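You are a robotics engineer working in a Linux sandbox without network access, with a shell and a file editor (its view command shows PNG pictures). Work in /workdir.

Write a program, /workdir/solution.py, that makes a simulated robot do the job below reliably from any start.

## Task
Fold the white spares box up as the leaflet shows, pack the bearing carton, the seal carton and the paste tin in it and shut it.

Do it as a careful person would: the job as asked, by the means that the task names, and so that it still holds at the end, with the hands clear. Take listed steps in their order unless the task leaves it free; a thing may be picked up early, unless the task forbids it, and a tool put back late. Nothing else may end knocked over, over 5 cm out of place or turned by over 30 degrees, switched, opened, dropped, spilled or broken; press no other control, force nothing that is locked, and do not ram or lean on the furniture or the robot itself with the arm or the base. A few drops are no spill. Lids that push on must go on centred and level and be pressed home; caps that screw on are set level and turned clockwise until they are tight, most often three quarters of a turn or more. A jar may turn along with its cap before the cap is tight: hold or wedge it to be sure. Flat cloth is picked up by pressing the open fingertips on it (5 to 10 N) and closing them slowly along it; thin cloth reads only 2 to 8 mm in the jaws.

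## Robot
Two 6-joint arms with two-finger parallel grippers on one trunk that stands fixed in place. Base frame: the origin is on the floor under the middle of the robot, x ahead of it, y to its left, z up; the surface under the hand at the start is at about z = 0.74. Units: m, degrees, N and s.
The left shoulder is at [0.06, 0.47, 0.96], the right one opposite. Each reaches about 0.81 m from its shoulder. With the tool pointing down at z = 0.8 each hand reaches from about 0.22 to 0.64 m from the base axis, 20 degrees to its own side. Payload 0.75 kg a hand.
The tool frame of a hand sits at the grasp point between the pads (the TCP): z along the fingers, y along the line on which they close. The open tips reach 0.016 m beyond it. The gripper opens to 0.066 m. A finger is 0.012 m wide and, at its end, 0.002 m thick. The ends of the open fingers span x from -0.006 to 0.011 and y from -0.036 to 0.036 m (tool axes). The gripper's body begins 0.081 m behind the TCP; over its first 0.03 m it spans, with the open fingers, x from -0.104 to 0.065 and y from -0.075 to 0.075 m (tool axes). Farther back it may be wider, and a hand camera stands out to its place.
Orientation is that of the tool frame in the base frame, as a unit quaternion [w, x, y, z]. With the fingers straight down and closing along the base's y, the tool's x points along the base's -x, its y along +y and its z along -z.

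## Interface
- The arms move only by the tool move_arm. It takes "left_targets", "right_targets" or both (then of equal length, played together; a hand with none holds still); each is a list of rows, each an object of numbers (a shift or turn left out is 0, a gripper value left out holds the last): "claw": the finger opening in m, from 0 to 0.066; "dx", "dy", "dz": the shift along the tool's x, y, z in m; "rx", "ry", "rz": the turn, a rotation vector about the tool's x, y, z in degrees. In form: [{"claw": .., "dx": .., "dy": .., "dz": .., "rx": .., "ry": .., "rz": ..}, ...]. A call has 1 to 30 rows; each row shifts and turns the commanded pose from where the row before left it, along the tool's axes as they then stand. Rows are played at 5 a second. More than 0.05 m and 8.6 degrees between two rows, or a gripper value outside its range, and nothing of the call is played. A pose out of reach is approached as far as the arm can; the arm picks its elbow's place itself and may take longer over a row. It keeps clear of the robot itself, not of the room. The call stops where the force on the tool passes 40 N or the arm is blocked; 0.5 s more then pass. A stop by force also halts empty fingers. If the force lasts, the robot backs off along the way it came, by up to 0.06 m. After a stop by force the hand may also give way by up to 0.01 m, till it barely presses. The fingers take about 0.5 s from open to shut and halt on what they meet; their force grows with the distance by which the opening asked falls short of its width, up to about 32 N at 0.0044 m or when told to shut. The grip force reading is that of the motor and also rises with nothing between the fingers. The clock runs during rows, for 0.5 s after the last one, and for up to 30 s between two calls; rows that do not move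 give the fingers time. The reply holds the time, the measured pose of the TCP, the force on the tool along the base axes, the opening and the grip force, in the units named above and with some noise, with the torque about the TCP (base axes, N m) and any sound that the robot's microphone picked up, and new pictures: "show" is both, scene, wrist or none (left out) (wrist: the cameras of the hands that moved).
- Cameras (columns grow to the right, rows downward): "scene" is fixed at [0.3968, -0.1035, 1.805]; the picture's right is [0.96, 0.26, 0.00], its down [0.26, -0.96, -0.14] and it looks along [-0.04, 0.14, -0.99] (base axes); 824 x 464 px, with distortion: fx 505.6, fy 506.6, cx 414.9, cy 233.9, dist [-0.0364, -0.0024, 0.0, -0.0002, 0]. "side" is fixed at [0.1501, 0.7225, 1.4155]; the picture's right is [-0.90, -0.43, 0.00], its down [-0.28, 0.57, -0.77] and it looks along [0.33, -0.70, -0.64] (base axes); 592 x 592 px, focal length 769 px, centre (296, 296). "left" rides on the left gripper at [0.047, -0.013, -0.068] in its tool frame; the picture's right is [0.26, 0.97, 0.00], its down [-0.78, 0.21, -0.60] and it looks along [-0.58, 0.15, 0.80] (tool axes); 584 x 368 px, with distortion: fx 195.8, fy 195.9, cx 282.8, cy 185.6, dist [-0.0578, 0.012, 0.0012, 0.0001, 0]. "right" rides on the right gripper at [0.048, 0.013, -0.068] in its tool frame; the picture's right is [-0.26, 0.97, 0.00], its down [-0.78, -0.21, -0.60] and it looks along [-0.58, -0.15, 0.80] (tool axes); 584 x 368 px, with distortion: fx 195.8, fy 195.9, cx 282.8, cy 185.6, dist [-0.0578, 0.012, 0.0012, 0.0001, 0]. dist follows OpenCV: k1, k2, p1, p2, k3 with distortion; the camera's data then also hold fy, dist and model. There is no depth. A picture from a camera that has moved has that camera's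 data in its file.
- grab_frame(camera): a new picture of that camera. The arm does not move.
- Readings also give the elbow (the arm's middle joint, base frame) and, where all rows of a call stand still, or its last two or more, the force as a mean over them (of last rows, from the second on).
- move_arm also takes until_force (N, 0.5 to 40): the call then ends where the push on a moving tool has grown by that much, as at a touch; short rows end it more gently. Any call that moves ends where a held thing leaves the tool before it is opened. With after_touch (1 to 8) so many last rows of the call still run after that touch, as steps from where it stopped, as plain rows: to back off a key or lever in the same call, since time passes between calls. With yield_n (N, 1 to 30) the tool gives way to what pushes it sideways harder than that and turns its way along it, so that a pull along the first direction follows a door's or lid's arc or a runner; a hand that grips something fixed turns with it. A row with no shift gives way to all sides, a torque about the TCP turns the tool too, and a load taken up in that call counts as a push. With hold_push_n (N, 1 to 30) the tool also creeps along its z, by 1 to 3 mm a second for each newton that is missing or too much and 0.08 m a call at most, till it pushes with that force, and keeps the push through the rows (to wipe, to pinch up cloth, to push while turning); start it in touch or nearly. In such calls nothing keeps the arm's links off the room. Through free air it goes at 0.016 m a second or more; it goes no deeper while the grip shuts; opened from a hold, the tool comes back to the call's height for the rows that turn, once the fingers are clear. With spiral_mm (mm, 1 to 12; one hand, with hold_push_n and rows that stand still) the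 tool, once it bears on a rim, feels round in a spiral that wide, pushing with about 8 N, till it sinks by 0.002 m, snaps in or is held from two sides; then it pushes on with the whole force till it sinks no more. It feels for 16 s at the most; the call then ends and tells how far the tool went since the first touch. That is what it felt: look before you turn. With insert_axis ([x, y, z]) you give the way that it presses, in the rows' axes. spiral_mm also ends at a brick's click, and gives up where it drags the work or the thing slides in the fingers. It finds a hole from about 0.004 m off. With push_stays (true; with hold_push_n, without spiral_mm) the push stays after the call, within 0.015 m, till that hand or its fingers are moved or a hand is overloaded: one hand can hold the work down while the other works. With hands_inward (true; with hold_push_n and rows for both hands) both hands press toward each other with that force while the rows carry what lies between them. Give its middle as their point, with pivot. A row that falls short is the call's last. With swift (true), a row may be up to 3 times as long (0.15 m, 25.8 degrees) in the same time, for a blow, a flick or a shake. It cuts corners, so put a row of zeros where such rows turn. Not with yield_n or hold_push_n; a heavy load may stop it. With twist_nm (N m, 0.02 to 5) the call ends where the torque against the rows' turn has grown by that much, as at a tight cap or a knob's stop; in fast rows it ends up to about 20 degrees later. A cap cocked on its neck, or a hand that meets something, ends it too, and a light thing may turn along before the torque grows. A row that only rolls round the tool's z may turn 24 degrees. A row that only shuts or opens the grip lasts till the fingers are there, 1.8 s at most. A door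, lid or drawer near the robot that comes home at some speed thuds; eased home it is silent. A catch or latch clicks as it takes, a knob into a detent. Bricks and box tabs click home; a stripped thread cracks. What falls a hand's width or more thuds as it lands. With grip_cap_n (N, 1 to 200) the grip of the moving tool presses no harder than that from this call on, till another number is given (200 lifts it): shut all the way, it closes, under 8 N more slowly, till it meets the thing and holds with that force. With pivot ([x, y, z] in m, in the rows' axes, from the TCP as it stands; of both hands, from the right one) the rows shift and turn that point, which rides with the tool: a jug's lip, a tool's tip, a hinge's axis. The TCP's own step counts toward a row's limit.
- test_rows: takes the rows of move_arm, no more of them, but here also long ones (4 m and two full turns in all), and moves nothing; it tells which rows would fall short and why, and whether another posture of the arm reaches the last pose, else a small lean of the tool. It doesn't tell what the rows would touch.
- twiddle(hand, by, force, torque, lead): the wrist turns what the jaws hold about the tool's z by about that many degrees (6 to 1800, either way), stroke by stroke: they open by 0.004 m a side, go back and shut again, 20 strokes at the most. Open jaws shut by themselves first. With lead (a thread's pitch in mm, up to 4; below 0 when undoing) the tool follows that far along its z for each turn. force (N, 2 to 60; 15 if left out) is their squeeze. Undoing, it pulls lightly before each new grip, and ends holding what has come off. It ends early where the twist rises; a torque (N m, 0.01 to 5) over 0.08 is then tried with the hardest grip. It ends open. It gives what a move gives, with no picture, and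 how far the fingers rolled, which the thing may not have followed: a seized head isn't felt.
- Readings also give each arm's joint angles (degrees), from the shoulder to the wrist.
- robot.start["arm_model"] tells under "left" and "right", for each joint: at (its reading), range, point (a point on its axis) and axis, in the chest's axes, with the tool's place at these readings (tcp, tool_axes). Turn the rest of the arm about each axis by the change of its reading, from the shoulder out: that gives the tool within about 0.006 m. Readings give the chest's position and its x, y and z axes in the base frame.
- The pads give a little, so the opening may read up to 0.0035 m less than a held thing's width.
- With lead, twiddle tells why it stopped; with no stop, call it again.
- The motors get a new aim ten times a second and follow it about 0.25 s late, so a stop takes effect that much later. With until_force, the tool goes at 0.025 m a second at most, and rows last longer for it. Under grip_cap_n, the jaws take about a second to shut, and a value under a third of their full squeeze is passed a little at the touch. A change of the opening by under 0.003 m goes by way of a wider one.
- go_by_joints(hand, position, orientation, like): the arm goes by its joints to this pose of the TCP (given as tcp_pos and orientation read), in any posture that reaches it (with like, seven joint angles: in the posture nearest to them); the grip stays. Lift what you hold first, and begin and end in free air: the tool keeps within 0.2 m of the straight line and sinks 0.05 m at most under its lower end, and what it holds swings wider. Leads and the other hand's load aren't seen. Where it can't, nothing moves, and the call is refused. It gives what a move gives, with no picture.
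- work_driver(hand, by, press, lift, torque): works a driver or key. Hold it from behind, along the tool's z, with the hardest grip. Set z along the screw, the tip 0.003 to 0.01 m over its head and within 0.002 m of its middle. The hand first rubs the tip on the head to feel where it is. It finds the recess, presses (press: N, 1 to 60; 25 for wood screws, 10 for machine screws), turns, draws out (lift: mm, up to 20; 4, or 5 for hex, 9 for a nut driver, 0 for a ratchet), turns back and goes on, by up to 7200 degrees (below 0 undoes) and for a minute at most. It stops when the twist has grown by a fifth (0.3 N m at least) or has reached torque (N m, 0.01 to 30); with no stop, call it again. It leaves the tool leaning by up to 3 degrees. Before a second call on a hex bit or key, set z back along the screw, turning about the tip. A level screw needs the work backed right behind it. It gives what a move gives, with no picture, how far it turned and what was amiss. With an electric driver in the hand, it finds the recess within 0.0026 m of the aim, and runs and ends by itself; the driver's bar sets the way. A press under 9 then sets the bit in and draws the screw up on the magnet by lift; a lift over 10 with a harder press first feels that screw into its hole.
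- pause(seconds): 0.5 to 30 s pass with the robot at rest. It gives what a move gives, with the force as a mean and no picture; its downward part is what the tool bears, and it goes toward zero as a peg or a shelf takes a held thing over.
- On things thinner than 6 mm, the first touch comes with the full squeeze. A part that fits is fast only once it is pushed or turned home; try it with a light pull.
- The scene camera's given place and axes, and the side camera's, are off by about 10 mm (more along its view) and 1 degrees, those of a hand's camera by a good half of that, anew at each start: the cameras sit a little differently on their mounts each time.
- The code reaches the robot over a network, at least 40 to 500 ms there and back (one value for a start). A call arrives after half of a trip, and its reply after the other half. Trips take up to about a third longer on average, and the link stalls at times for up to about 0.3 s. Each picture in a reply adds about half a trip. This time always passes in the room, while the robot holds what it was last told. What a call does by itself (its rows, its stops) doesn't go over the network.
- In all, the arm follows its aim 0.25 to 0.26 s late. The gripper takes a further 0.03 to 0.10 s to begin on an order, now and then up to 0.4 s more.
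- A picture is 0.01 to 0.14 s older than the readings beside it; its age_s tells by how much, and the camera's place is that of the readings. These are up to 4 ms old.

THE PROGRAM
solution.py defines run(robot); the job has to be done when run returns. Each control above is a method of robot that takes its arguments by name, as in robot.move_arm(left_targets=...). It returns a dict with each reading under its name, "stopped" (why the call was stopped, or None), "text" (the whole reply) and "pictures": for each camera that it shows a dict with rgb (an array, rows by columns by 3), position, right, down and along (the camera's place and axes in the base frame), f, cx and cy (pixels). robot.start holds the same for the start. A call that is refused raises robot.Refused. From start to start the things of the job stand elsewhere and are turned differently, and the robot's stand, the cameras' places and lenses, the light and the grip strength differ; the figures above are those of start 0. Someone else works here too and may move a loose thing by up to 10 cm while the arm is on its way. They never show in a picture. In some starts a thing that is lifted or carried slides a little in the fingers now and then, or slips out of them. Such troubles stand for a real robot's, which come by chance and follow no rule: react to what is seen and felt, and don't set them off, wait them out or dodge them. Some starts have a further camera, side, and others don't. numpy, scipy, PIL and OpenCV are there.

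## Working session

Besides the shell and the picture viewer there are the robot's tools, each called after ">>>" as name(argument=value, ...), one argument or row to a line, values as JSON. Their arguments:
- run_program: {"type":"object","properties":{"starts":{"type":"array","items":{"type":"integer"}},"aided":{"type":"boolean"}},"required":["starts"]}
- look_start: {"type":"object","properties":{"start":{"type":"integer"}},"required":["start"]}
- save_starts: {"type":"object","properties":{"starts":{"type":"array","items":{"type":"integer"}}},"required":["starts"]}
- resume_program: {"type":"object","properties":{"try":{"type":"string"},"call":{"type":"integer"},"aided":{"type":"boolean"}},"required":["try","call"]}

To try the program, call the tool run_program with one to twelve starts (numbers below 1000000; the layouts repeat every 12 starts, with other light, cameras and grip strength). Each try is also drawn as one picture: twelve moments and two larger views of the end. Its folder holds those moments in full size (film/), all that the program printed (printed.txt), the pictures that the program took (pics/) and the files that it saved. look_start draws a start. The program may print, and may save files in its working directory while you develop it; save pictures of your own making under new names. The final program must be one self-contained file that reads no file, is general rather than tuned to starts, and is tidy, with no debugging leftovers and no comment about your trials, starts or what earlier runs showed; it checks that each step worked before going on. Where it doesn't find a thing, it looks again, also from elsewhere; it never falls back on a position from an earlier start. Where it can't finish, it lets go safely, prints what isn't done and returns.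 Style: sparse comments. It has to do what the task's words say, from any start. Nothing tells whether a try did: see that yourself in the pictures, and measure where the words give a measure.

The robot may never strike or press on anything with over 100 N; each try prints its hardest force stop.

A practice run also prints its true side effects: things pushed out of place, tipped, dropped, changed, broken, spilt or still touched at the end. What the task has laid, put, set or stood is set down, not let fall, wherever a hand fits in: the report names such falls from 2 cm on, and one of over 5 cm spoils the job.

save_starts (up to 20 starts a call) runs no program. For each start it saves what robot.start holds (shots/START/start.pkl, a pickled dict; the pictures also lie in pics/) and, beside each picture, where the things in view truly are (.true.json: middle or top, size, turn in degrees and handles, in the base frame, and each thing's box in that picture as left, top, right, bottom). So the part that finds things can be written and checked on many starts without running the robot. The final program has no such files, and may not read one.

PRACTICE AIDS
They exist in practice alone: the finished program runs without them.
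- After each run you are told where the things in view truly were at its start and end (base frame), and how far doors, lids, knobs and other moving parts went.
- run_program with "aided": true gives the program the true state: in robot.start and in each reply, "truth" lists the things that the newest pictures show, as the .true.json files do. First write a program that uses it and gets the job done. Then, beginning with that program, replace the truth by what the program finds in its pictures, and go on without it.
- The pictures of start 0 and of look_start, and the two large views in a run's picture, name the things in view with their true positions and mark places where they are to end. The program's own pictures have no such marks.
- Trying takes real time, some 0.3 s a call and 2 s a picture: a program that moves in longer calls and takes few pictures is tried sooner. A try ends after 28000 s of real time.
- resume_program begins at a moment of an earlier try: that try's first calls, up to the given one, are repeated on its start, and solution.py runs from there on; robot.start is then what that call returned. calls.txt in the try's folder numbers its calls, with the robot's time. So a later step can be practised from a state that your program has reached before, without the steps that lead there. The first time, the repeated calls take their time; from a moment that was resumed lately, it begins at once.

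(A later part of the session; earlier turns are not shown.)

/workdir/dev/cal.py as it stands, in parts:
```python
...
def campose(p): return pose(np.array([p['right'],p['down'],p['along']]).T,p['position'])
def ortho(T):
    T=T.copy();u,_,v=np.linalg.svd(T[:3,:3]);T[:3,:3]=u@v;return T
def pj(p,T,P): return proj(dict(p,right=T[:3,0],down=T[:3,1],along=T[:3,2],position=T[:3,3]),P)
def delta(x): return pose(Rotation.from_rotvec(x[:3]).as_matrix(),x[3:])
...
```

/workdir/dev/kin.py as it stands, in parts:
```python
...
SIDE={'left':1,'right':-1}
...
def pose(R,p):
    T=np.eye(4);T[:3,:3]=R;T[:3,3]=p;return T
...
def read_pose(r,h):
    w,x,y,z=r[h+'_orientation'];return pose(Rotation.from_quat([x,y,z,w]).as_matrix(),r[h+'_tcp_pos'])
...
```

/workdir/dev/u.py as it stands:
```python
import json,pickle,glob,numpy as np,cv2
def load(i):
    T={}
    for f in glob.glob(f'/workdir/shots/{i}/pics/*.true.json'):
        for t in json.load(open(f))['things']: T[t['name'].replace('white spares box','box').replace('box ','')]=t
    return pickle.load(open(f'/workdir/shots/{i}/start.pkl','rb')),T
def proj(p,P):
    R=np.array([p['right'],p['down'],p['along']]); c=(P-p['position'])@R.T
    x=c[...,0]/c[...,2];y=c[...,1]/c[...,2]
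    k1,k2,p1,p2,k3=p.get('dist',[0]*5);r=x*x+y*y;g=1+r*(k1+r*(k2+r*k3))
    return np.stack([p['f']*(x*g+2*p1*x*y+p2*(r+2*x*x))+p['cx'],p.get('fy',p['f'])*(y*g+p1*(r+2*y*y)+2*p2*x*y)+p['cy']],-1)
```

View /workdir/my/a.png

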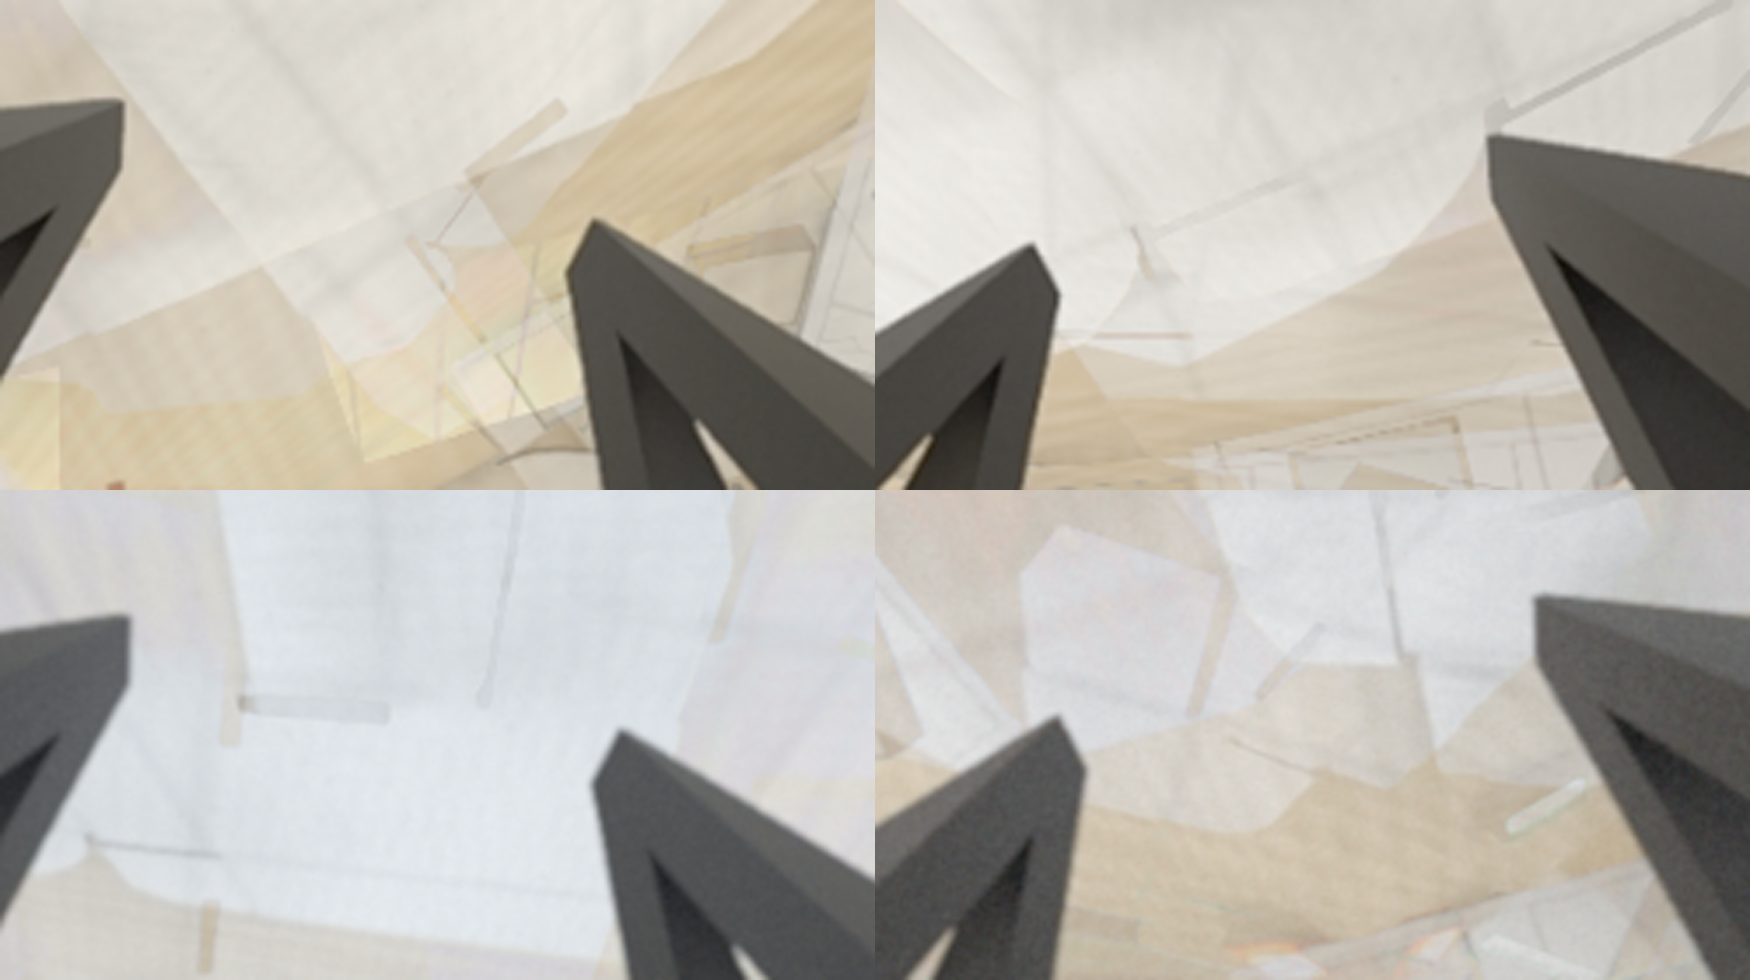

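>>> run_program(
  starts=[4],
)

```text
start 4: the program ran to its end; ended at 35 s after 46 calls; force stops 0; side effects: none; picture: runs/004_start4/film.png
truly, at the start (base frame, m): white spares box middle [0.407, -0.038, 0.741], turned -168.0 degrees; bearing carton middle [0.426, 0.224, 0.749], turned -112.0 degrees; white spares box inside top [0.408, -0.04, 0.743], turned -168.0 degrees; seal carton middle [0.584, 0.336, 0.749], turned 152.0 degrees; paste tin middle [0.33, 0.27, 0.749], turned -89.0 degrees; white spares box right side middle [0.297, -0.061, 0.741], turned to 0.0 degrees (shut 90.0, open 0.0); white spares box right front ear middle [0.276, 0.044, 0.741], turned to -0.0 degrees (shut 90.0, open 0.0); white spares box front wall middle [0.385, 0.067, 0.741], turned to -0.0 degrees (shut 90.0, open 0.0); white spares box right back ear middle [0.319, -0.165, 0.741], turned to 0.0 degrees (shut 90.0, open 0.0); white spares box wall top middle [0.379, 0.095, 0.741], turned to -0.0 degrees (shut 90.0, open 0.0); white spares box inner wall middle [0.374, 0.123, 0.741], turned to -0.0 degrees (shut 90.0, open 0.0); white spares box back wall middle [0.429, -0.143, 0.741], turned to -0.0 degrees (shut 90.0, open 0.0); white spares box left side middle [0.517, -0.015, 0.741], turned to 0.0 degrees (shut 90.0, open 0.0); white spares box left front ear middle [0.495, 0.09, 0.741], turned to -0.0 degrees (shut 90.0, open 0.0); white spares box right lid wing middle [0.351, -0.267, 0.741], turned to 0.0 degrees (shut 90.0, open 0.0); white spares box left back ear middle [0.539, -0.119, 0.741], turned to 0.0 degrees (shut 90.0, open 0.0)
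truly, at the end (base frame, m): white spares box middle [0.407, -0.038, 0.741], turned -168.0 degrees; bearing carton middle [0.426, 0.224, 0.749], turned -112.0 degrees; white spares box inside top [0.408, -0.04, 0.743], turned -168.0 degrees; seal carton middle [0.584, 0.336, 0.749], turned 152.0 degrees; paste tin middle [0.33, 0.27, 0.749], turned -89.0 degrees; white spares box right back ear middle [0.319, -0.165, 0.741], turned to 0.0 degrees (shut 90.0, open 0.0); white spares box right side middle [0.297, -0.061, 0.741], turned to 0.0 degrees (shut 90.0, open 0.0); white spares box back wall middle [0.429, -0.143, 0.741], turned to -0.0 degrees (shut 90.0, open 0.0); white spares box right front ear middle [0.276, 0.044, 0.741], turned to -0.0 degrees (shut 90.0, open 0.0); white spares box right lid wing middle [0.351, -0.267, 0.741], turned to 0.0 degrees (shut 90.0, open 0.0); white spares box front wall middle [0.385, 0.067, 0.741], turned to -0.0 degrees (shut 90.0, open 0.0); white spares box wall top middle [0.379, 0.095, 0.741], turned to -0.0 degrees (shut 90.0, open 0.0); white spares box inner wall middle [0.374, 0.123, 0.741], turned to -0.0 degrees (shut 90.0, open 0.0); white spares box lid middle [0.45, -0.243, 0.741], turned to 0.0 degrees (shut 90.0, open 0.0); white spares box left back ear middle [0.539, -0.119, 0.741], turned to 0.0 degrees (shut 90.0, open 0.0); white spares box left side middle [0.517, -0.015, 0.741], turned to 0.0 degrees (shut 90.0, open 0.0)
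truly, parts that move: white spares box right side turns from 90 (shut) to 0 (open) degrees: 0 at the start, 0 to 0 on the way, 0 at the end; white spares box right front ear turns from 90 (shut) to 0 (open) degrees: -0 at the start, -0 to -0 on the way, -0 at the end; white spares box front wall turns from 90 (shut) to 0 (open) degrees: -0 at the start, -0 to -0 on the way, -0 at the end; white spares box right back ear turns from 90 (shut) to 0 (open) degrees: 0 at the start, 0 to 0 on the way, 0 at the end; white spares box wall top turns from 90 (shut) to 0 (open) degrees: -0 at the start, -0 to -0 on the way, -0 at the end; white spares box inner wall turns from 90 (shut) to 0 (open) degrees: -0 at the start, -0 to -0 on the way, -0 at the end; white spares box back wall turns from 90 (shut) to 0 (open) degrees: -0 at the start, -0 to -0 on the way, -0 at the end; white spares box left side turns from 90 (shut) to 0 (open) degrees: 0 at the start, 0 to 0 on the way, 0 at the end
```

```bash
cd /workdir/dev && cat > gv.py <<'EOF'
from cal import *
log=pickle.load(open('../runs/004_start4/log.pkl','rb'))
ims=[]
for k in [0,2,4,8,10,12]:
    r,p,_=log[k];T=read_pose(r,'right');c=np.linalg.inv(T)@np.r_[p['position'],1];print(c)
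    U,Z=np.meshgrid(np.arange(-120,120,.4)/1e3,np.arange(-170,30,.4)/1e3)
    P=np.stack([U,0*U,Z] if abs(c[1])>abs(c[0]) else [0*U,U,Z],-1)@T[:3,:3].T+T[:3,3]
    uv=proj(p,P).astype(np.float32);im=cv2.remap(p['rgb'][...,::-1].copy(),uv[...,0],uv[...,1],cv2.INTER_CUBIC)
    im=(255*(im/255)**.5).astype(np.uint8)
    for a in range(0,600,50):
        for b in range(25,500,50): cv2.circle(im,(a,b),3 if (a,b)==(300,425) else 1,(0,0,255),-1)
    ims.append(im)
cv2.imwrite('../my/a.png',np.vstack([np.hstack(ims[:3]),np.hstack(ims[3:])]))
EOF
python3 gv.py
```

```text
[-0.02 -0.26 -0.09  1.  ]
[-0.26  0.01 -0.09  1.  ]
[ 0.01  0.26 -0.09  1.  ]
[ 0.26 -0.02 -0.09  1.  ]
[ 0.02  0.26 -0.08  1.  ]
[-0.26  0.02 -0.08  1.  ]
```

View /workdir/my/a.png

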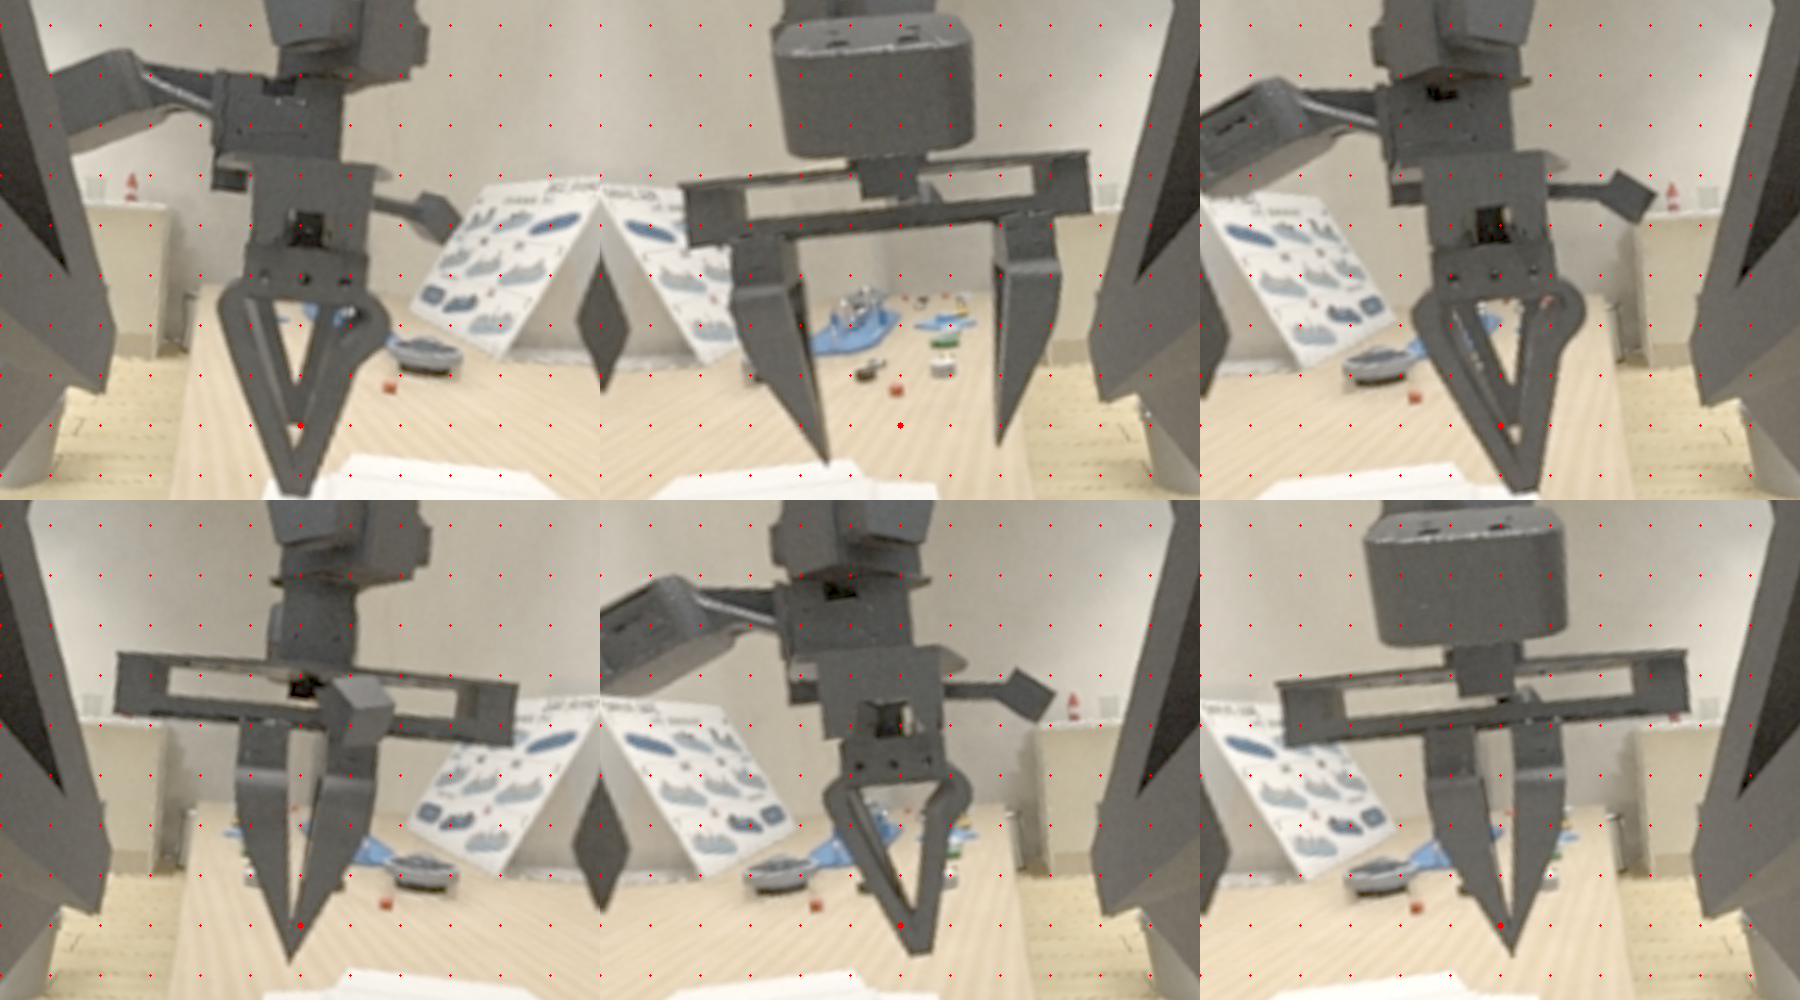

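```bash
cd /workdir/dev
cat > fing.py <<'EOF'
from cal import *
out=pickle.load(open('cal2.pkl','rb'))
# finger polyline in tip frame (mm): outer edge end, outer start, tip a, tip b, inner end
def model(v,op):
    pts=np.array([[v[0],v[1],-25],[5,v[2],0],[5,0,0],[-v[3],0,0],[v[4],v[5],-45]])
    segs=[(pts[0],pts[1],[1,1,1]),(pts[2],pts[3],[0,-1,1]),(pts[3],pts[4],[-1,-1,0])]
    P=[];D=[];N=[]
    for m in (1,-1):
        for a,b,n in segs:
            for t in np.linspace(.15,.85,8):
                P.append((a+(b-a)*t+[0,op*500,0])*[1,m,1]);D.append((b-a)*[1,m,1]*m)
    return np.array(P)/1e3,np.array(D)
def match2(p,b,T,P,D,R):
    uv=pj(p,T,P);t=pj(p,T,P+1e-6*D)-uv;n=np.c_[-t[:,1],t[:,0]];n/=np.linalg.norm(n,axis=1)[:,None]
    s=np.arange(-R-1,R+1.01,.5);L=uv[:,None]+s[None,:,None]*n[:,None]
    v=map_coordinates(b,[L[...,1],L[...,0]],order=1,mode='nearest');g=v[:,2:]-v[:,:-2];s=s[1:-1]
    k=np.argmax(g,1).clip(1,len(s)-2);r=np.arange(len(P));a,m,c=g[r,k-1],g[r,k],g[r,k+1]
    off=s[k]+.5*np.clip(.5*(a-c)/np.minimum(a-2*m+c,-1e-6),-1,1)
    return uv+off[:,None]*n,n*(m>8)[:,None]
G=[]
for s in [0,4,6]:
  for h in SIDE:
    O=[o for o in out if o['s']==s and o['c']==h]
    M=pose(np.eye(3),[-.0025,0,-.0155])@ortho(np.mean([np.linalg.inv(read_pose(o['r'],h))@ortho(campose(o['p'])) for o in O],0))
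    V=[]
    for op in (.066,.03):
        oo=[o for o in O if abs(o['r'][h+'_opening']-op)<.01]
        V.append((np.mean([o['r'][h+'_opening'] for o in oo]),cv2.GaussianBlur(np.mean([o['p']['rgb'].mean(2) for o in oo],0),(0,0),.7)))
    G.append((s,h,O[0]['p'],M,V))
x=np.r_[10,12,1,5,-21,4,np.zeros(36)]
for R in (25,15,10,6,4,3,2,2):
    Ms=[[match2(p,b,M@delta(x[6+6*k:12+6*k]),*model(x,op),R) for op,b in V] for k,(s,h,p,M,V) in enumerate(G)]
    def f(x):
        r=[((pj(p,M@delta(x[6+6*k:12+6*k]),model(x,op)[0])-uv)*n).sum(1) for k,(s,h,p,M,V) in enumerate(G) for (op,b),(uv,n) in zip(V,Ms[k])]
        return np.r_[np.ravel(r),x[6:]/np.tile([.02]*3+[.02]*3,6)*R/2]
    x=least_squares(f,x,loss='cauchy',f_scale=R/4,x_scale='jac').x;print(np.median(np.abs(f(x))),x[:6])
res={}
for k,(s,h,p,M,V) in enumerate(G):
    print(s,h,np.degrees(x[6+6*k:9+6*k]),x[9+6*k:12+6*k]*1e3,[round(v[0],4) for v in V]);res[s,h]=M@delta(x[6+6*k:12+6*k])
pickle.dump(res,open('mount.pkl','wb'))
EOF
python3 fing.py
```

```text
0.26710087738963717 [ 10.51  12.07   2.62   4.58 -21.07   4.54]
0.14330159601461728 [ 10.14  12.61   2.2    4.64 -20.96   4.47]
0.12086336731222863 [  9.93  13.01   2.13   4.69 -21.17   4.54]
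0.09332232006083671 [  9.94  13.02   2.2    4.67 -21.24   4.58]
0.0878163080127291 [  9.94  13.1    2.22   4.66 -21.24   4.59]
0.08729432155779465 [  9.93  13.12   2.21   4.67 -21.21   4.58]
0.0801514123110707 [  9.95  13.1    2.24   4.65 -21.22   4.59]
0.0815945811145127 [  9.94  13.13   2.23   4.66 -21.19   4.58]
0 left [0.05 0.11 0.52] [ 2.78 -1.59  2.88] [np.float64(0.0661), np.float64(0.03)]
0 right [-0.09 -0.06  0.45] [-3.63  1.92 -0.63] [np.float64(0.0661), np.float64(0.03)]
4 left [-0.59  0.33  0.55] [-0.32 -0.16  2.94] [np.float64(0.066), np.float64(0.0299)]
4 right [-0.14  0.18  0.15] [-0.63  4.6   4.2 ] [np.float64(0.066), np.float64(0.0299)]
6 left [ 0.01  0.91 -0.23] [ 4.09  2.32 -1.21] [np.float64(0.0661), np.float64(0.03)]
6 right [ 0.36  0.15 -0.31] [ 1.2   0.23 -4.69] [np.float64(0.0661), np.float64(0.03)]
```

```bash
mkdir -p /workdir/src && cd /workdir/src && cat > a_geom.py <<'EOF'
import cv2
import numpy as np
from scipy.ndimage import map_coordinates
from scipy.optimize import least_squares
from scipy.spatial.transform import Rotation

inv, norm = np.linalg.inv, np.linalg.norm
MM = 1e-3
TABLE = 0.74
CARD = 0.0028


class Failed(Exception):
    pass


# ---------------------------------------------------------------- geometry

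def rot(axis, a):
    c, s = np.cos(a), np.sin(a)
    if axis == 'z':
        return np.array([[c, -s, 0], [s, c, 0], [0, 0, 1.]])
    if axis == 'y':
        return np.array([[c, 0, s], [0, 1., 0], [-s, 0, c]])
    return np.array([[1., 0, 0], [0, c, -s], [0, s, c]])


def turn(v):
    return cv2.Rodrigues(np.array(v, float))[0]


def turn_of(R):
    return Rotation.from_matrix(R).as_rotvec()


def pose(R=np.eye(3), p=(0, 0, 0)):
    T = np.eye(4)
    T[:3, :3], T[:3, 3] = R, p
    return T


def nudge(x):
    return pose(turn(x[:3]), x[3:6])


def carry(T, points):
    return np.asarray(points) @ T[:3, :3].T + T[:3, 3]


def unit(v):
    return np.asarray(v, float) / norm(v, axis=-1, keepdims=True)


def wrap(a):
    return (a + np.pi) % (2 * np.pi) - np.pi


def blend(A, B, s):
    R = A[:3, :3] @ turn(s * turn_of(A[:3, :3].T @ B[:3, :3]))
    return pose(R, A[:3, 3] + s * (B[:3, 3] - A[:3, 3]))


def aim(azimuth, lean, roll):
    azimuth, lean, roll = np.radians([azimuth, lean, roll])
    return rot('z', azimuth) @ rot('y', np.pi - lean) @ rot('z', roll)


def axes(z, y):
    z = unit(z)
    x = unit(np.cross(y, z))
    return np.c_[x, np.cross(z, x), z]


def on_table(place):
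    return pose(rot('z', place[2]), [place[0], place[1], TABLE])


EOF
cat > b_arm.py <<'EOF'
# ---------------------------------------------------------------- arms

SIDE = {'left': 1, 'right': -1}
UPPER, CRANK, FORE, HAND = np.hypot(.3, .05955), np.arctan2(.05955, .3), .3, .19974
LOW = np.radians([-172, -100, 24, -172, -102, -172])
HIGH = np.radians([172, 69, 175, 172, 123, 172])
TIP = pose(p=[.0025, 0, .0155])
WIDE = 0.066


def shoulder(hand):
    return np.array([.06, .47 * SIDE[hand], .96])


def forward(hand, q):
    A = rot('z', q[0])
    B = A @ rot('y', q[1] + q[2])
    R = B @ rot('z', q[3]) @ rot('y', q[4]) @ rot('z', q[5])
    upper = (A @ rot('y', q[1] + CRANK))[:, 2]
    return pose(R, shoulder(hand) + UPPER * upper + FORE * B[:, 2] + HAND * R[:, 2])


def inverse(hand, T):
    w = T[:3, 3] - HAND * T[:3, 2] - shoulder(hand)
    bend = np.arccos(np.clip((w @ w - UPPER ** 2 - FORE ** 2) / (2 * UPPER * FORE), -1, 1))
    q1, q3 = np.arctan2(w[1], w[0]), bend + CRANK
    q2 = (np.arctan2(np.hypot(w[0], w[1]), w[2]) - CRANK
          - np.arctan2(FORE * np.sin(bend), UPPER + FORE * np.cos(bend)))
    M = (rot('z', q1) @ rot('y', q2 + q3)).T @ T[:3, :3]
    return np.array([q1, q2, q3, np.arctan2(M[1, 2], M[0, 2]), np.arccos(np.clip(M[2, 2], -1, 1)),
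                     np.arctan2(M[2, 1], -M[2, 0])])


def drag(q):
    """Middle and half width of the band by which each joint trails its command."""
    rising = .85 + 1.24 * np.sin(q[1] + CRANK) + .88 * np.sin(q[1] + q[2])
    plus = np.array([-.14, .22, .03, -.17, -.2, -.13])
    minus = np.array([.15, rising, .87, .17, .25, .17])
    return np.radians(plus + minus) / 2, np.radians(minus - plus) / 2


class Arm:
    """One arm. Its poses are true poses of the point between the fingertips' ends."""

    def __init__(self, hand):
        self.hand = hand
        self.errors = np.zeros(21)
        self.mount = None
        self.command = None
        self.way = np.zeros(6)
        self.trim = np.zeros(6)
        self.claw = WIDE

    def read(self, reply):
        w, x, y, z = reply[self.hand + '_orientation']
        q = np.radians(np.delete(reply[self.hand + '_joint angles'], 2))
        q[[0, 3, 5]] *= -SIDE[self.hand]
        miss = reply[self.hand + '_tcp_pos'] - forward(self.hand, q)[:3, 3]
        J = self.jacobian(q)
        self.q = q + J.T @ np.linalg.solve(J @ J.T + .003 * np.eye(3), miss)
        self.opening = reply[self.hand + '_opening']
        self.force = np.array(reply[self.hand + '_contact_force'])

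    def jacobian(self, q):
        at = forward(self.hand, q)[:3, 3]
        return np.array([forward(self.hand, q + d)[:3, 3] - at for d in 1e-5 * np.eye(6)]).T / 1e-5

    def true(self, q, errors=None):
        e = self.errors if errors is None else errors
        q = q + e[:6]
        q[2] += .011 * np.sin(q[1] + q[2])
        foot = shoulder(self.hand)
        base = pose(p=foot) @ nudge(e[6:12]) @ pose(p=-foot)
        return base @ forward(self.hand, q) @ TIP @ pose(p=e[12:15])

    def eye(self, errors=None):
        return self.mount @ nudge((self.errors if errors is None else errors)[15:])

    @property
    def tip(self):
        return self.true(self.q)

    def joints(self, T):
        read = T @ inv(TIP)
        for _ in range(3):
            q = inverse(self.hand, read) - self.errors[:6]
            read = T @ inv(self.true(q)) @ read
        return q

    def reaches(self, T):
        q = self.joints(T)
        return bool(np.all(q > LOW) and np.all(q < HIGH))

    def commands(self, path):
        """Commanded poses that take the joints along path in spite of their friction."""
        at, out = self.q.copy(), []
        for q in path:
            step = q - at
            moves = (np.abs(step) > np.radians(.12)) | (step * self.way > 0)
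            way = np.where(moves, np.sign(step), self.way)
            self.trim = self.trim * (way == self.way) * np.exp(-np.abs(step) / .2)
            self.way, at = way, np.where(moves, q, at)
            middle, half = drag(q)
            out.append(forward(self.hand, q - middle + half * way + self.trim))
        return out


def row_between(A, B):
    D = inv(A) @ B
    values = np.r_[D[:3, 3], np.degrees(turn_of(D[:3, :3]))]
    return dict(zip(('dx', 'dy', 'dz', 'rx', 'ry', 'rz'), map(float, values)))


def steps_between(A, B, shift, degrees):
    angle = np.degrees(norm(turn_of(A[:3, :3].T @ B[:3, :3])))
    return max(1, int(np.ceil(max(norm(B[:3, 3] - A[:3, 3]) / shift, angle / degrees) - 1e-6)))


EOF
cat > c_see.py <<'EOF'
# ---------------------------------------------------------------- pictures

class Picture:
    def __init__(self, data):
        self.rgb = np.asarray(data['rgb'])
        u, _, v = np.linalg.svd(np.array([data['right'], data['down'], data['along']], float).T)
        self.given = self.pose = pose(u @ v, data['position'])
        self.focal = np.array([data['f'], data.get('fy', data['f'])])
        self.centre = np.array([data['cx'], data['cy']])
        self.dist = np.array(data.get('dist', np.zeros(5)), float)
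        self.soft = cv2.GaussianBlur(self.rgb.astype(np.float32), (0, 0), .7)
        value = self.soft.max(2)
        dark = (value < .33 * np.percentile(value, 95)).astype(np.uint8)
        self.dark = cv2.dilate(cv2.morphologyEx(dark, cv2.MORPH_OPEN, np.ones((7, 7))), np.ones((9, 9)))

    def project(self, points, camera=None):
        T = self.pose if camera is None else camera
        c = (points - T[:3, 3]) @ T[:3, :3]
        depth = np.maximum(c[..., 2], np.hypot(c[..., 0], c[..., 1]) / 3 + 1e-6)
        x, y = c[..., 0] / depth, c[..., 1] / depth
        k1, k2, p1, p2, k3 = self.dist
        r = np.minimum(x * x + y * y, 4)
        g = 1 + r * (k1 + r * (k2 + r * k3))
        bent = [x * g + 2 * p1 * x * y + p2 * (r + 2 * x * x), y * g + p1 * (r + 2 * y * y) + 2 * p2 * x * y]
        return np.stack(bent, -1) * self.focal + self.centre

    def shows(self, uv, margin=4):
        return np.all((uv > margin) & (uv < np.array(self.rgb.shape[1::-1]) - 1 - margin), -1)

    def edges(self, points, along, reach, camera=None, of_fingers=False):
        """Seeks, across model edges, the step from light on the right hand to dark on the left."""
        uv = self.project(points, camera)
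        t = unit(self.project(points + 1e-5 * along, camera) - uv + 1e-12)
        index = np.flatnonzero(self.shows(uv))
        uv, n = uv[index], np.c_[t[index, 1], -t[index, 0]]
        s = np.arange(-reach - 1, reach + 1.01, .5)
        line = (uv[:, None] + s[:, None] * n[:, None]).T[::-1]
        v = map_coordinates(self.soft[..., 2], line, order=1, mode='nearest').T
        fall = v[:, :-2] - v[:, 2:]
        if not of_fingers:
            fall *= map_coordinates(self.dark, line, order=0, cval=1).T[:, 1:-1] == 0
        s, rows = s[1:-1], np.arange(len(index))
        k = np.argmax(fall * np.exp(-.5 * (s / reach) ** 2), 1).clip(1, len(s) - 2)
        before, peak, after = fall[rows, k - 1], fall[rows, k], fall[rows, k + 1]
        shift = s[k] + .5 * np.clip(.5 * (before - after) / np.minimum(before - 2 * peak + after, -1e-6), -1, 1)
        good = (peak > 8) & (before > 0) & (after > 0)
        return index[good], (uv + shift[:, None] * n)[good], n[good]

    def from_above(self, xs, ys, z):
        X, Y = np.meshgrid(xs, ys)
        uv = self.project(np.stack([X, Y, np.full_like(X, z)], -1)).astype(np.float32)
        return cv2.remap(self.soft, uv[..., 0], uv[..., 1], cv2.INTER_LINEAR)


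# The box frame: origin under the middle of the floor, y toward the front wall, z up; figures in mm.
OUTLINE = [(0, 187.3), (30, 187.3), (32, 190.3), (62, 190.3), (64, 187.3), (80.5, 187.3), (83.3, 139),
           (83.3, 132.5), (86.5, 132.5), (86.5, 78.5), (89.2, 78.5), (89.2, 137), (125, 137), (135, 117),
           (135, 78.5), (137, 78.5), (137, -78.5), (135, -78.5), (135, -117), (125, -137), (89.2, -137),
           (89.2, -78.5), (86.5, -78.5), (86.5, -133), (82.7, -133), (82.7, -138.2), (94.7, -142.5),
           (106.2, -153.6), (116.8, -170), (124.6, -185.5), (124.6, -262.2), (82.7, -278.5), (82.7, -285.5),
           (77.2, -285.5), (65.4, -328), (0, -328)]
SLOT = [(29, 72.2), (65, 72.2), (65, 76.4), (29, 76.4)]
FINGER_EDGES = [((9.9, 13.1, -25), (5, 2.2, 0)), ((5, 0, 0), (-4.7, 0, 0)), ((-4.7, 0, 0), (-21.2, 4.6, -45))]


def blank_edges():
    points, along = [], []
    for line in (OUTLINE, SLOT):
        for a, b in zip(np.array(line[:-1], float), np.array(line[1:], float)):
            length = norm(b - a)
            if length > 5.5:
                for s in np.linspace(2, length - 2, max(2, int(length / 4))) / length:
                    for m in (1, -1):
                        points.append(np.r_[(a + s * (b - a)) * [m, 1] * MM, CARD])
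                        along.append(np.r_[(b - a) / length * [1, m], 0])
    return np.array(points), np.array(along)


def finger_edges(opening):
    points, along = [], []
    for m in (1, -1):
        for a, b in np.array(FINGER_EDGES) * MM:
            for s in np.linspace(.15, .85, 8):
                points.append((a + s * (b - a) + [0, opening / 2, 0]) * [1, m, 1])
                along.append(unit(b - a) * [m, 1, m])
    return np.array(points), np.array(along)


EDGE_POINTS, EDGE_ALONG = blank_edges()


def fit_camera(picture, points, along, camera, reaches, slack=(.1, .02), of_fingers=False):
    """Moves a camera till the model's edges lie on the picture's. Gives it and the matches that fit."""
    x, slack = np.zeros(6), np.repeat(slack, 3)
    for reach in reaches:
        index, uv, n = picture.edges(points, along, reach, camera @ nudge(x), of_fingers)

        def misfit(x):
            across = ((picture.project(points[index], camera @ nudge(x)) - uv) * n).sum(1)
            return np.r_[across, x / slack * reach / 2]

        x = least_squares(misfit, x, loss='cauchy', f_scale=reach / 5, x_scale=slack, max_nfev=15).x
    good = np.abs(misfit(x)[:-6]) < 1
    return camera @ nudge(x), (points[index[good]], uv[good], n[good])


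def find_blank(picture):
    """Place (x, y, yaw) of the flat blank, sought over the whole table, and how well it matches."""
    cell = .004
    xs, ys = np.arange(-.2, 1.1, cell), np.arange(-.95, .8, cell)
    view = picture.from_above(xs, ys, TABLE)
    pale = np.log(view[..., 2] + 20)
    lit = cv2.erode((view.max(2) > .4 * np.percentile(view.max(2), 97)).astype(np.uint8), np.ones((5, 5)))

    def slopes(image):
        image = cv2.GaussianBlur(image, (0, 0), 1.2)
        return np.dstack([cv2.Sobel(image, cv2.CV_32F, 1, 0), cv2.Sobel(image, cv2.CV_32F, 0, 1)])

    seen = slopes(pale) * lit[..., None]
    seen /= norm(seen, axis=2, keepdims=True) + .25
    half = np.array(OUTLINE) + [0, 70]
    shape = np.r_[half, half[::-1] * [-1, 1]] * MM / cell
    best = (-1, None)
    for yaw in np.radians(np.arange(-180, 180, 2.5)):
        R = rot('z', yaw)[:2, :2]
        drawn = cv2.fillPoly(np.zeros((145, 145), np.uint8), [np.int32((shape @ R.T + 72) * 16)], 1, shift=4)
        pattern = slopes(drawn.astype(np.float32))
        match = cv2.matchTemplate(seen, pattern, cv2.TM_CCORR) / norm(pattern, axis=2).sum()
        _, score, _, (i, j) = cv2.minMaxLoc(match)
        if score > best[0]:
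            best = (score, np.r_[[xs[i + 72], ys[j + 72]] + R @ [0, .07], yaw])
    return best[1], best[0]


def fit_blank(picture, place, reaches=(6, 4, 2, 2)):
    for reach in reaches:
        B = on_table(place)
        index, uv, n = picture.edges(carry(B, EDGE_POINTS), EDGE_ALONG @ B[:3, :3].T, reach)
        if len(index) < 20:
            return place, 0

        def misfit(x):
            return ((picture.project(carry(on_table(x), EDGE_POINTS[index])) - uv) * n).sum(1)

        place = least_squares(misfit, place, loss='cauchy', f_scale=reach / 4, x_scale=[.1, .1, 1]).x
    return place, (np.abs(misfit(place)) < 1).sum() / len(EDGE_POINTS)


def fit_arm(arm, views, finger_views):
    """Joint zeros, base, tip and camera mount that explain all that the hand's camera saw."""
    spread = np.r_[np.radians([.7, .7, .7, 2, 2, 3, .5, .5, .7]), .015, .015, .006, [.001] * 3,
                   np.radians([.5] * 3), [.004] * 3]

    def misfit(x):
        errors = x * spread
        eye, parts = arm.eye(errors), [x * .6]
        for picture, q, (points, uv, n) in views:
            across = ((picture.project(points, arm.true(q, errors) @ eye) - uv) * n).sum(1) - .2
            parts.append(across * np.sqrt(12 / len(points)))
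        for picture, (points, uv, n) in finger_views:
            parts.append(((picture.project(points, eye) - uv) * n).sum(1) / np.sqrt(len(finger_views)))
        return np.concatenate(parts)

    fit = least_squares(misfit, arm.errors / spread, loss='soft_l1', max_nfev=20)
    arm.errors = fit.x * spread
    return np.sqrt(2 * fit.cost / (12 * len(views) + 48))


EOF
cat > d_move.py <<'EOF'
# ---------------------------------------------------------------- moving

class Body:
    def __init__(self, robot):
        self.robot = robot
        self.left, self.right = self.arms = Arm('left'), Arm('right')
        self.heard = ''
        self.note(robot.start)

    def note(self, reply):
        self.reply = reply
        for arm in self.arms:
            arm.read(reply)
        return reply

    def jump(self, arm, q):
        """Goes by joints; afterwards the commanded pose is known exactly."""
        T = forward(arm.hand, q - drag(q)[0])
        x, y, z, w = Rotation.from_matrix(T[:3, :3]).as_quat()
        like = np.degrees(q)
        like[[0, 3, 5]] *= -SIDE[arm.hand]
        self.note(self.robot.go_by_joints(hand=arm.hand, position=T[:3, 3].tolist(),
                                          orientation=[float(v) for v in (w, x, y, z)],
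                                          like=np.insert(like, 2, 0).tolist()))
        arm.command, arm.goal = T, arm.true(q)
        arm.way, arm.trim = np.zeros(6), np.zeros(6)

    def play(self, paths, **options):
        """paths: for each arm that moves, equally many pairs of joint angles and opening."""
        poses = {arm: [arm.command] + arm.commands([q for q, _ in path]) for arm, path in paths.items()}
        rows = {arm: [] for arm in paths}
        for k in range(len(next(iter(paths.values())))):
            n = max(steps_between(p[k], p[k + 1], .048, 8.4) for p in poses.values())
            for arm, p in poses.items():
                between = [blend(p[k], p[k + 1], i / n) for i in range(n + 1)]
                claw = float(np.clip(paths[arm][k][1], 0, WIDE))
                for A, B in zip(between, between[1:]):
                    rows[arm].append(row_between(A, B))
                    if claw != arm.claw:
                        rows[arm][-1]['claw'] = arm.claw = claw
        for arm, path in paths.items():
            arm.command, arm.goal = poses[arm][-1], arm.true(path[-1][0])
        for k in range(0, len(next(iter(rows.values()))), 30):
            targets = {arm.hand + '_targets': part[k:k + 30] for arm, part in rows.items()}
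            if self.note(self.robot.move_arm(**targets, **options))['stopped']:
                raise Failed('an arm was stopped: ' + self.reply['stopped'])

    def move(self, arm, stations, pace=.015, degrees=6, **options):
        """Straight lines through stations: each a pose, or a pose and the opening on the way to it."""
        path, at, claw = [], arm.goal, arm.claw
        for station in stations:
            T, claw = station if isinstance(station, tuple) else (station, claw)
            n = steps_between(at, T, pace, degrees)
            path += [(arm.joints(blend(at, T, (k + 1) / n)), claw) for k in range(n)]
            at = T
        self.play({arm: path}, **options)

    def swing(self, arm, q, claw=None):
        start = arm.joints(arm.goal)
        n = int(np.max(np.abs(q - start) / np.radians([4, 4, 5, 7, 7, 7]))) + 1
        claw = arm.claw if claw is None else claw
        self.play({arm: [(start + (q - start) * (k + 1) / n, claw) for k in range(n)]})

    def settle(self, arm, within=.001, tries=3):
        goal = arm.goal
        q = arm.joints(goal)
        for _ in range(tries):
            if norm(arm.tip[:3, 3] - goal[:3, 3]) < within:
                break
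            short = q - arm.q
            arm.trim = arm.trim + short * (short * arm.way > 0)
            self.play({arm: [(q, arm.claw)]})

    def grip(self, arm, claw, **options):
        arm.claw = claw
        self.note(self.robot.move_arm(**{arm.hand + '_targets': [{'claw': float(claw)}]}, **options))

    def look(self, camera):
        return Picture(self.robot.grab_frame(camera=camera)['pictures'][camera])


EOF
cat > e_job.py <<'EOF'
# ---------------------------------------------------------------- the job

def parked(hand):
    return np.radians([-5 * SIDE[hand], -15, 112, 0, 83, 0])


class Job(Body):
    def scene(self):
        picture = self.look('scene')
        picture.pose = self.scene_pose
        return picture

    def survey(self):
        for arm in self.arms:
            self.jump(arm, parked(arm.hand))
        picture = self.look('scene')
        place, score = find_blank(picture)
        self.place, share = fit_blank(picture, place, (8, 6, 4, 4))
        B = on_table(self.place)
        self.scene_pose, _ = fit_camera(picture, carry(B, EDGE_POINTS), EDGE_ALONG @ B[:3, :3].T, picture.given,
                                        (6, 4, 2, 2), (.012, .012))
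        print('blank', self.place, score, share)

    def calibrate(self, arm):
        B = on_table(self.place)
        points, along = carry(B, EDGE_POINTS), EDGE_ALONG @ B[:3, :3].T
        s = SIDE[arm.hand]
        spots = {'left': [(0, 120, 130, 10, 0, -50), (90, 110, 50, 15, 40, 0), (-70, 110, 60, 20, -50, -90), (-60, -60, 50, 40, 0, -130),
                          (80, -60, 50, 40, 0, 30), (60, 60, 70, 30, -30, 100), (-30, 150, 40, 5, 0, 40)],
                 'right': [(0, -150, 130, 10, 0, -50), (90, -260, 50, 15, 40, 0), (-70, -250, 60, 20, -50, -90), (-60, 60, 50, 40, 0, -130),
                           (80, 60, 50, 40, 0, 30), (80, -110, 60, 25, -40, 100), (-60, -110, 40, 5, 0, 40)]}[arm.hand]
        views, finger_views = [], []
        for x, y, z, lean, skew, roll in spots:
            p = carry(B, np.array([x, y, z]) * MM)
            out = p - shoulder(arm.hand)
            azimuth = np.degrees(np.arctan2(out[1], out[0]))
            choices = [pose(aim(azimuth + s * skew, more, s * (roll + skew)), p) for more in range(lean, 51, 5)]
            choices = [T for T in choices if arm.reaches(T) and arm.joints(T)[2] > .7]
            if not choices:
                continue
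            self.swing(arm, arm.joints(pose(p=[0, 0, .03]) @ choices[0]), WIDE)
            self.move(arm, [choices[0]] * 3)
            picture = self.look(arm.hand)
            if arm.mount is None:
                arm.mount = inv(forward(arm.hand, arm.q) @ TIP) @ picture.given
            wide = (30, 20, 12) if len(views) < 3 else (14,)
            _, fingers = fit_camera(picture, *finger_edges(arm.opening), arm.eye(), wide + (8, 4, 2), (.01, .01), True)
            _, found = fit_camera(picture, points, along, arm.tip @ arm.eye(), wide + (8, 5, 3, 2))
            if len(fingers[0]) > 30:
                finger_views.append((picture, fingers))
            if len(found[0]) > 60:
                views.append((picture, arm.q, found))
                e = fit_arm(arm, views, finger_views)
            print(arm.hand, len(fingers[0]), len(found[0]), round(e, 2))
            self.move(arm, [pose(p=[0, 0, .03]) @ choices[0]])
        print(np.degrees(arm.errors[:9]).round(2), (arm.errors[9:15] * 1e3).round(1), np.degrees(arm.errors[15:18]).round(2), (arm.errors[18:] * 1e3).round(1))
EOF
cat > ../dev/h.py <<'EOF'
"""dev harness: loads src, counts calls, checkpoints"""
import glob,pickle,os,time
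for _f in sorted(glob.glob('/workdir/src/*.py')): exec(compile(open(_f).read(),_f,'exec'))
np.set_printoptions(precision=1,suppress=True,linewidth=170)
class Spy:
    def __init__(s,r): s.r=r;s.start=r.start;s.Refused=r.Refused;s.n=0;s.truth={};s.t=0;s.fresh=set()
    def __getattr__(s,k):
        f=getattr(s.r,k)
        def g(**a):
            s.n+=1;r=f(**a);s.t=r.get('t',s.t)
            if r.get('truth'): s.fresh=set()
            for t in r.get('truth') or []:
                n=t['name'].replace('white spares box','box').replace('box ','');s.truth[n]=t;s.fresh.add(n)
            for l in r['text'].split('\n'):
                if not l.startswith(('t:','left_','right_','chest','taken')) and 'allow a turn' not in l: print('   [%d] %s'%(s.n,l[:200]))
            return r
        return g
def save(job,name):
    d={k:v for k,v in job.__dict__.items() if k not in('robot','reply')}
    pickle.dump((d,job.robot.n,job.robot.truth),open(name+'.ck','wb'));print('CHECKPOINT',name,'call',job.robot.n,'t',job.robot.t)
def restore(robot,path):
    job=Job(Spy(robot));d,n,tr=pickle.load(open('/workdir/runs/'+path+'.ck','rb'));job.__dict__.update(d);job.robot.n=n;job.robot.truth=tr;job.note(robot.start);return job
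SHORT={'right side':'Sn','left side':'Sf','right front ear':'Efn','left front ear':'Eff','right back ear':'Ebn','left back ear':'Ebf','front wall':'F','wall top':'T','inner wall':'I','back wall':'B','lid':'L','right lid wing':'Wn','left lid wing':'Wf','lid flap':'K'}
def tell(job,tag='',arm=None):
    T=job.robot.truth;b=T.get('box');s=''
    if b: s='box %s %s tilt %s '%(b['centre'],b['yaw'],b['tilt'])+' '.join('%s%s=%.0f'%(v,'' if k in job.robot.fresh else '?',T[k]['now']) for k,v in SHORT.items() if k in T and abs(T[k]['now'])>.6)
    if arm:
        Bi=inv(on_table(job.place));s+=' | tip %s err %s op %.1f F %s'%(carry(Bi,arm.tip[:3,3])*1e3,Bi[:3,:3]@(arm.tip-arm.goal)[:3,3]*1e3,arm.opening*1e3,arm.force)
    print(job.robot.n,tag,s)
EOF
cat > ../solution.py <<'EOF'
import sys; sys.path.insert(0,'/workdir/dev')
from h import *
def run(robot):
    j=Job(Spy(robot)); j.survey()
    for a in j.arms:
        j.calibrate(a); j.swing(a,parked(a.hand))
    j.scene(); save(j,'cal')
    B=on_table(j.place)
    for a,R,y in ((j.right,aim(60,10,0),-40),(j.left,aim(-60,30,0),20)):
        P=lambda x,y,z: pose(R,carry(B,np.array([x,y,z])*MM))
        j.swing(a,a.joints(P(0,y,60)),0); tell(j,'up',a)
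        for p in [(0,0,20),(10,0,20),(20,0,20),(30,0,20),(40,0,20),(30,0,20),(20,0,20),(10,0,20),(0,0,20),(0,0,30),(0,0,40),(0,0,50),(0,30,30),(0,0,30),(0,0,15)]:
            j.move(a,[P(p[0],p[1]+y,p[2])],pace=.004); tell(j,str(p),a)
        for k in range(3): j.settle(a,.0003,1); tell(j,'settle',a)
        for z in (8,4,2,0,-3,-6):
            j.move(a,[P(0,y,z)],pace=.003); tell(j,'down',a)
        j.move(a,[P(0,y,60)]); j.swing(a,parked(a.hand))
EOF
cd ../dev; cat > t1.py <<'EOF'
from h import *
from u import load
for i in range(12):
    s,T=load(i);p=Picture(s['pictures']['scene']);t=time.time()
    pl,sc=find_blank(p);pl,sh=fit_blank(p,pl,(8,6,4,4))
    print(i,round(sc,2),round(sh,2),(pl[:2]-T['box']['centre'][:2])*1e3,round(np.degrees(wrap(pl[2]-np.radians(T['box']['yaw']-180))),1),round(time.time()-t,1))
EOF
python3 t1.py
```

```text
0 0.52 0.81 [ -5.9 -14.2] -0.8 1.5
1 0.54 0.6 [  4.4 -14.8] -0.1 1.5
2 0.55 0.75 [  6.6 -12.7] -0.3 1.5
3 0.52 0.48 [ 13.5 -18.7] 0.7 1.5
4 0.5 0.73 [-31.9  10.1] 0.1 1.4
5 0.58 0.4 [0.4 6.5] -1.4 1.5
6 0.52 0.74 [19.4  6.6] 1.3 1.4
7 0.64 0.51 [-18.3  -1.8] 0.7 1.5
8 0.44 0.71 [-2.5 -1.2] 0.3 1.5
9 0.53 0.82 [-14.9   4.5] -0.7 1.6
10 0.57 0.82 [-7.1 -2.8] -0.4 1.6
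11 0.47 0.4 [-18.2  21.4] 0.1 1.3
```

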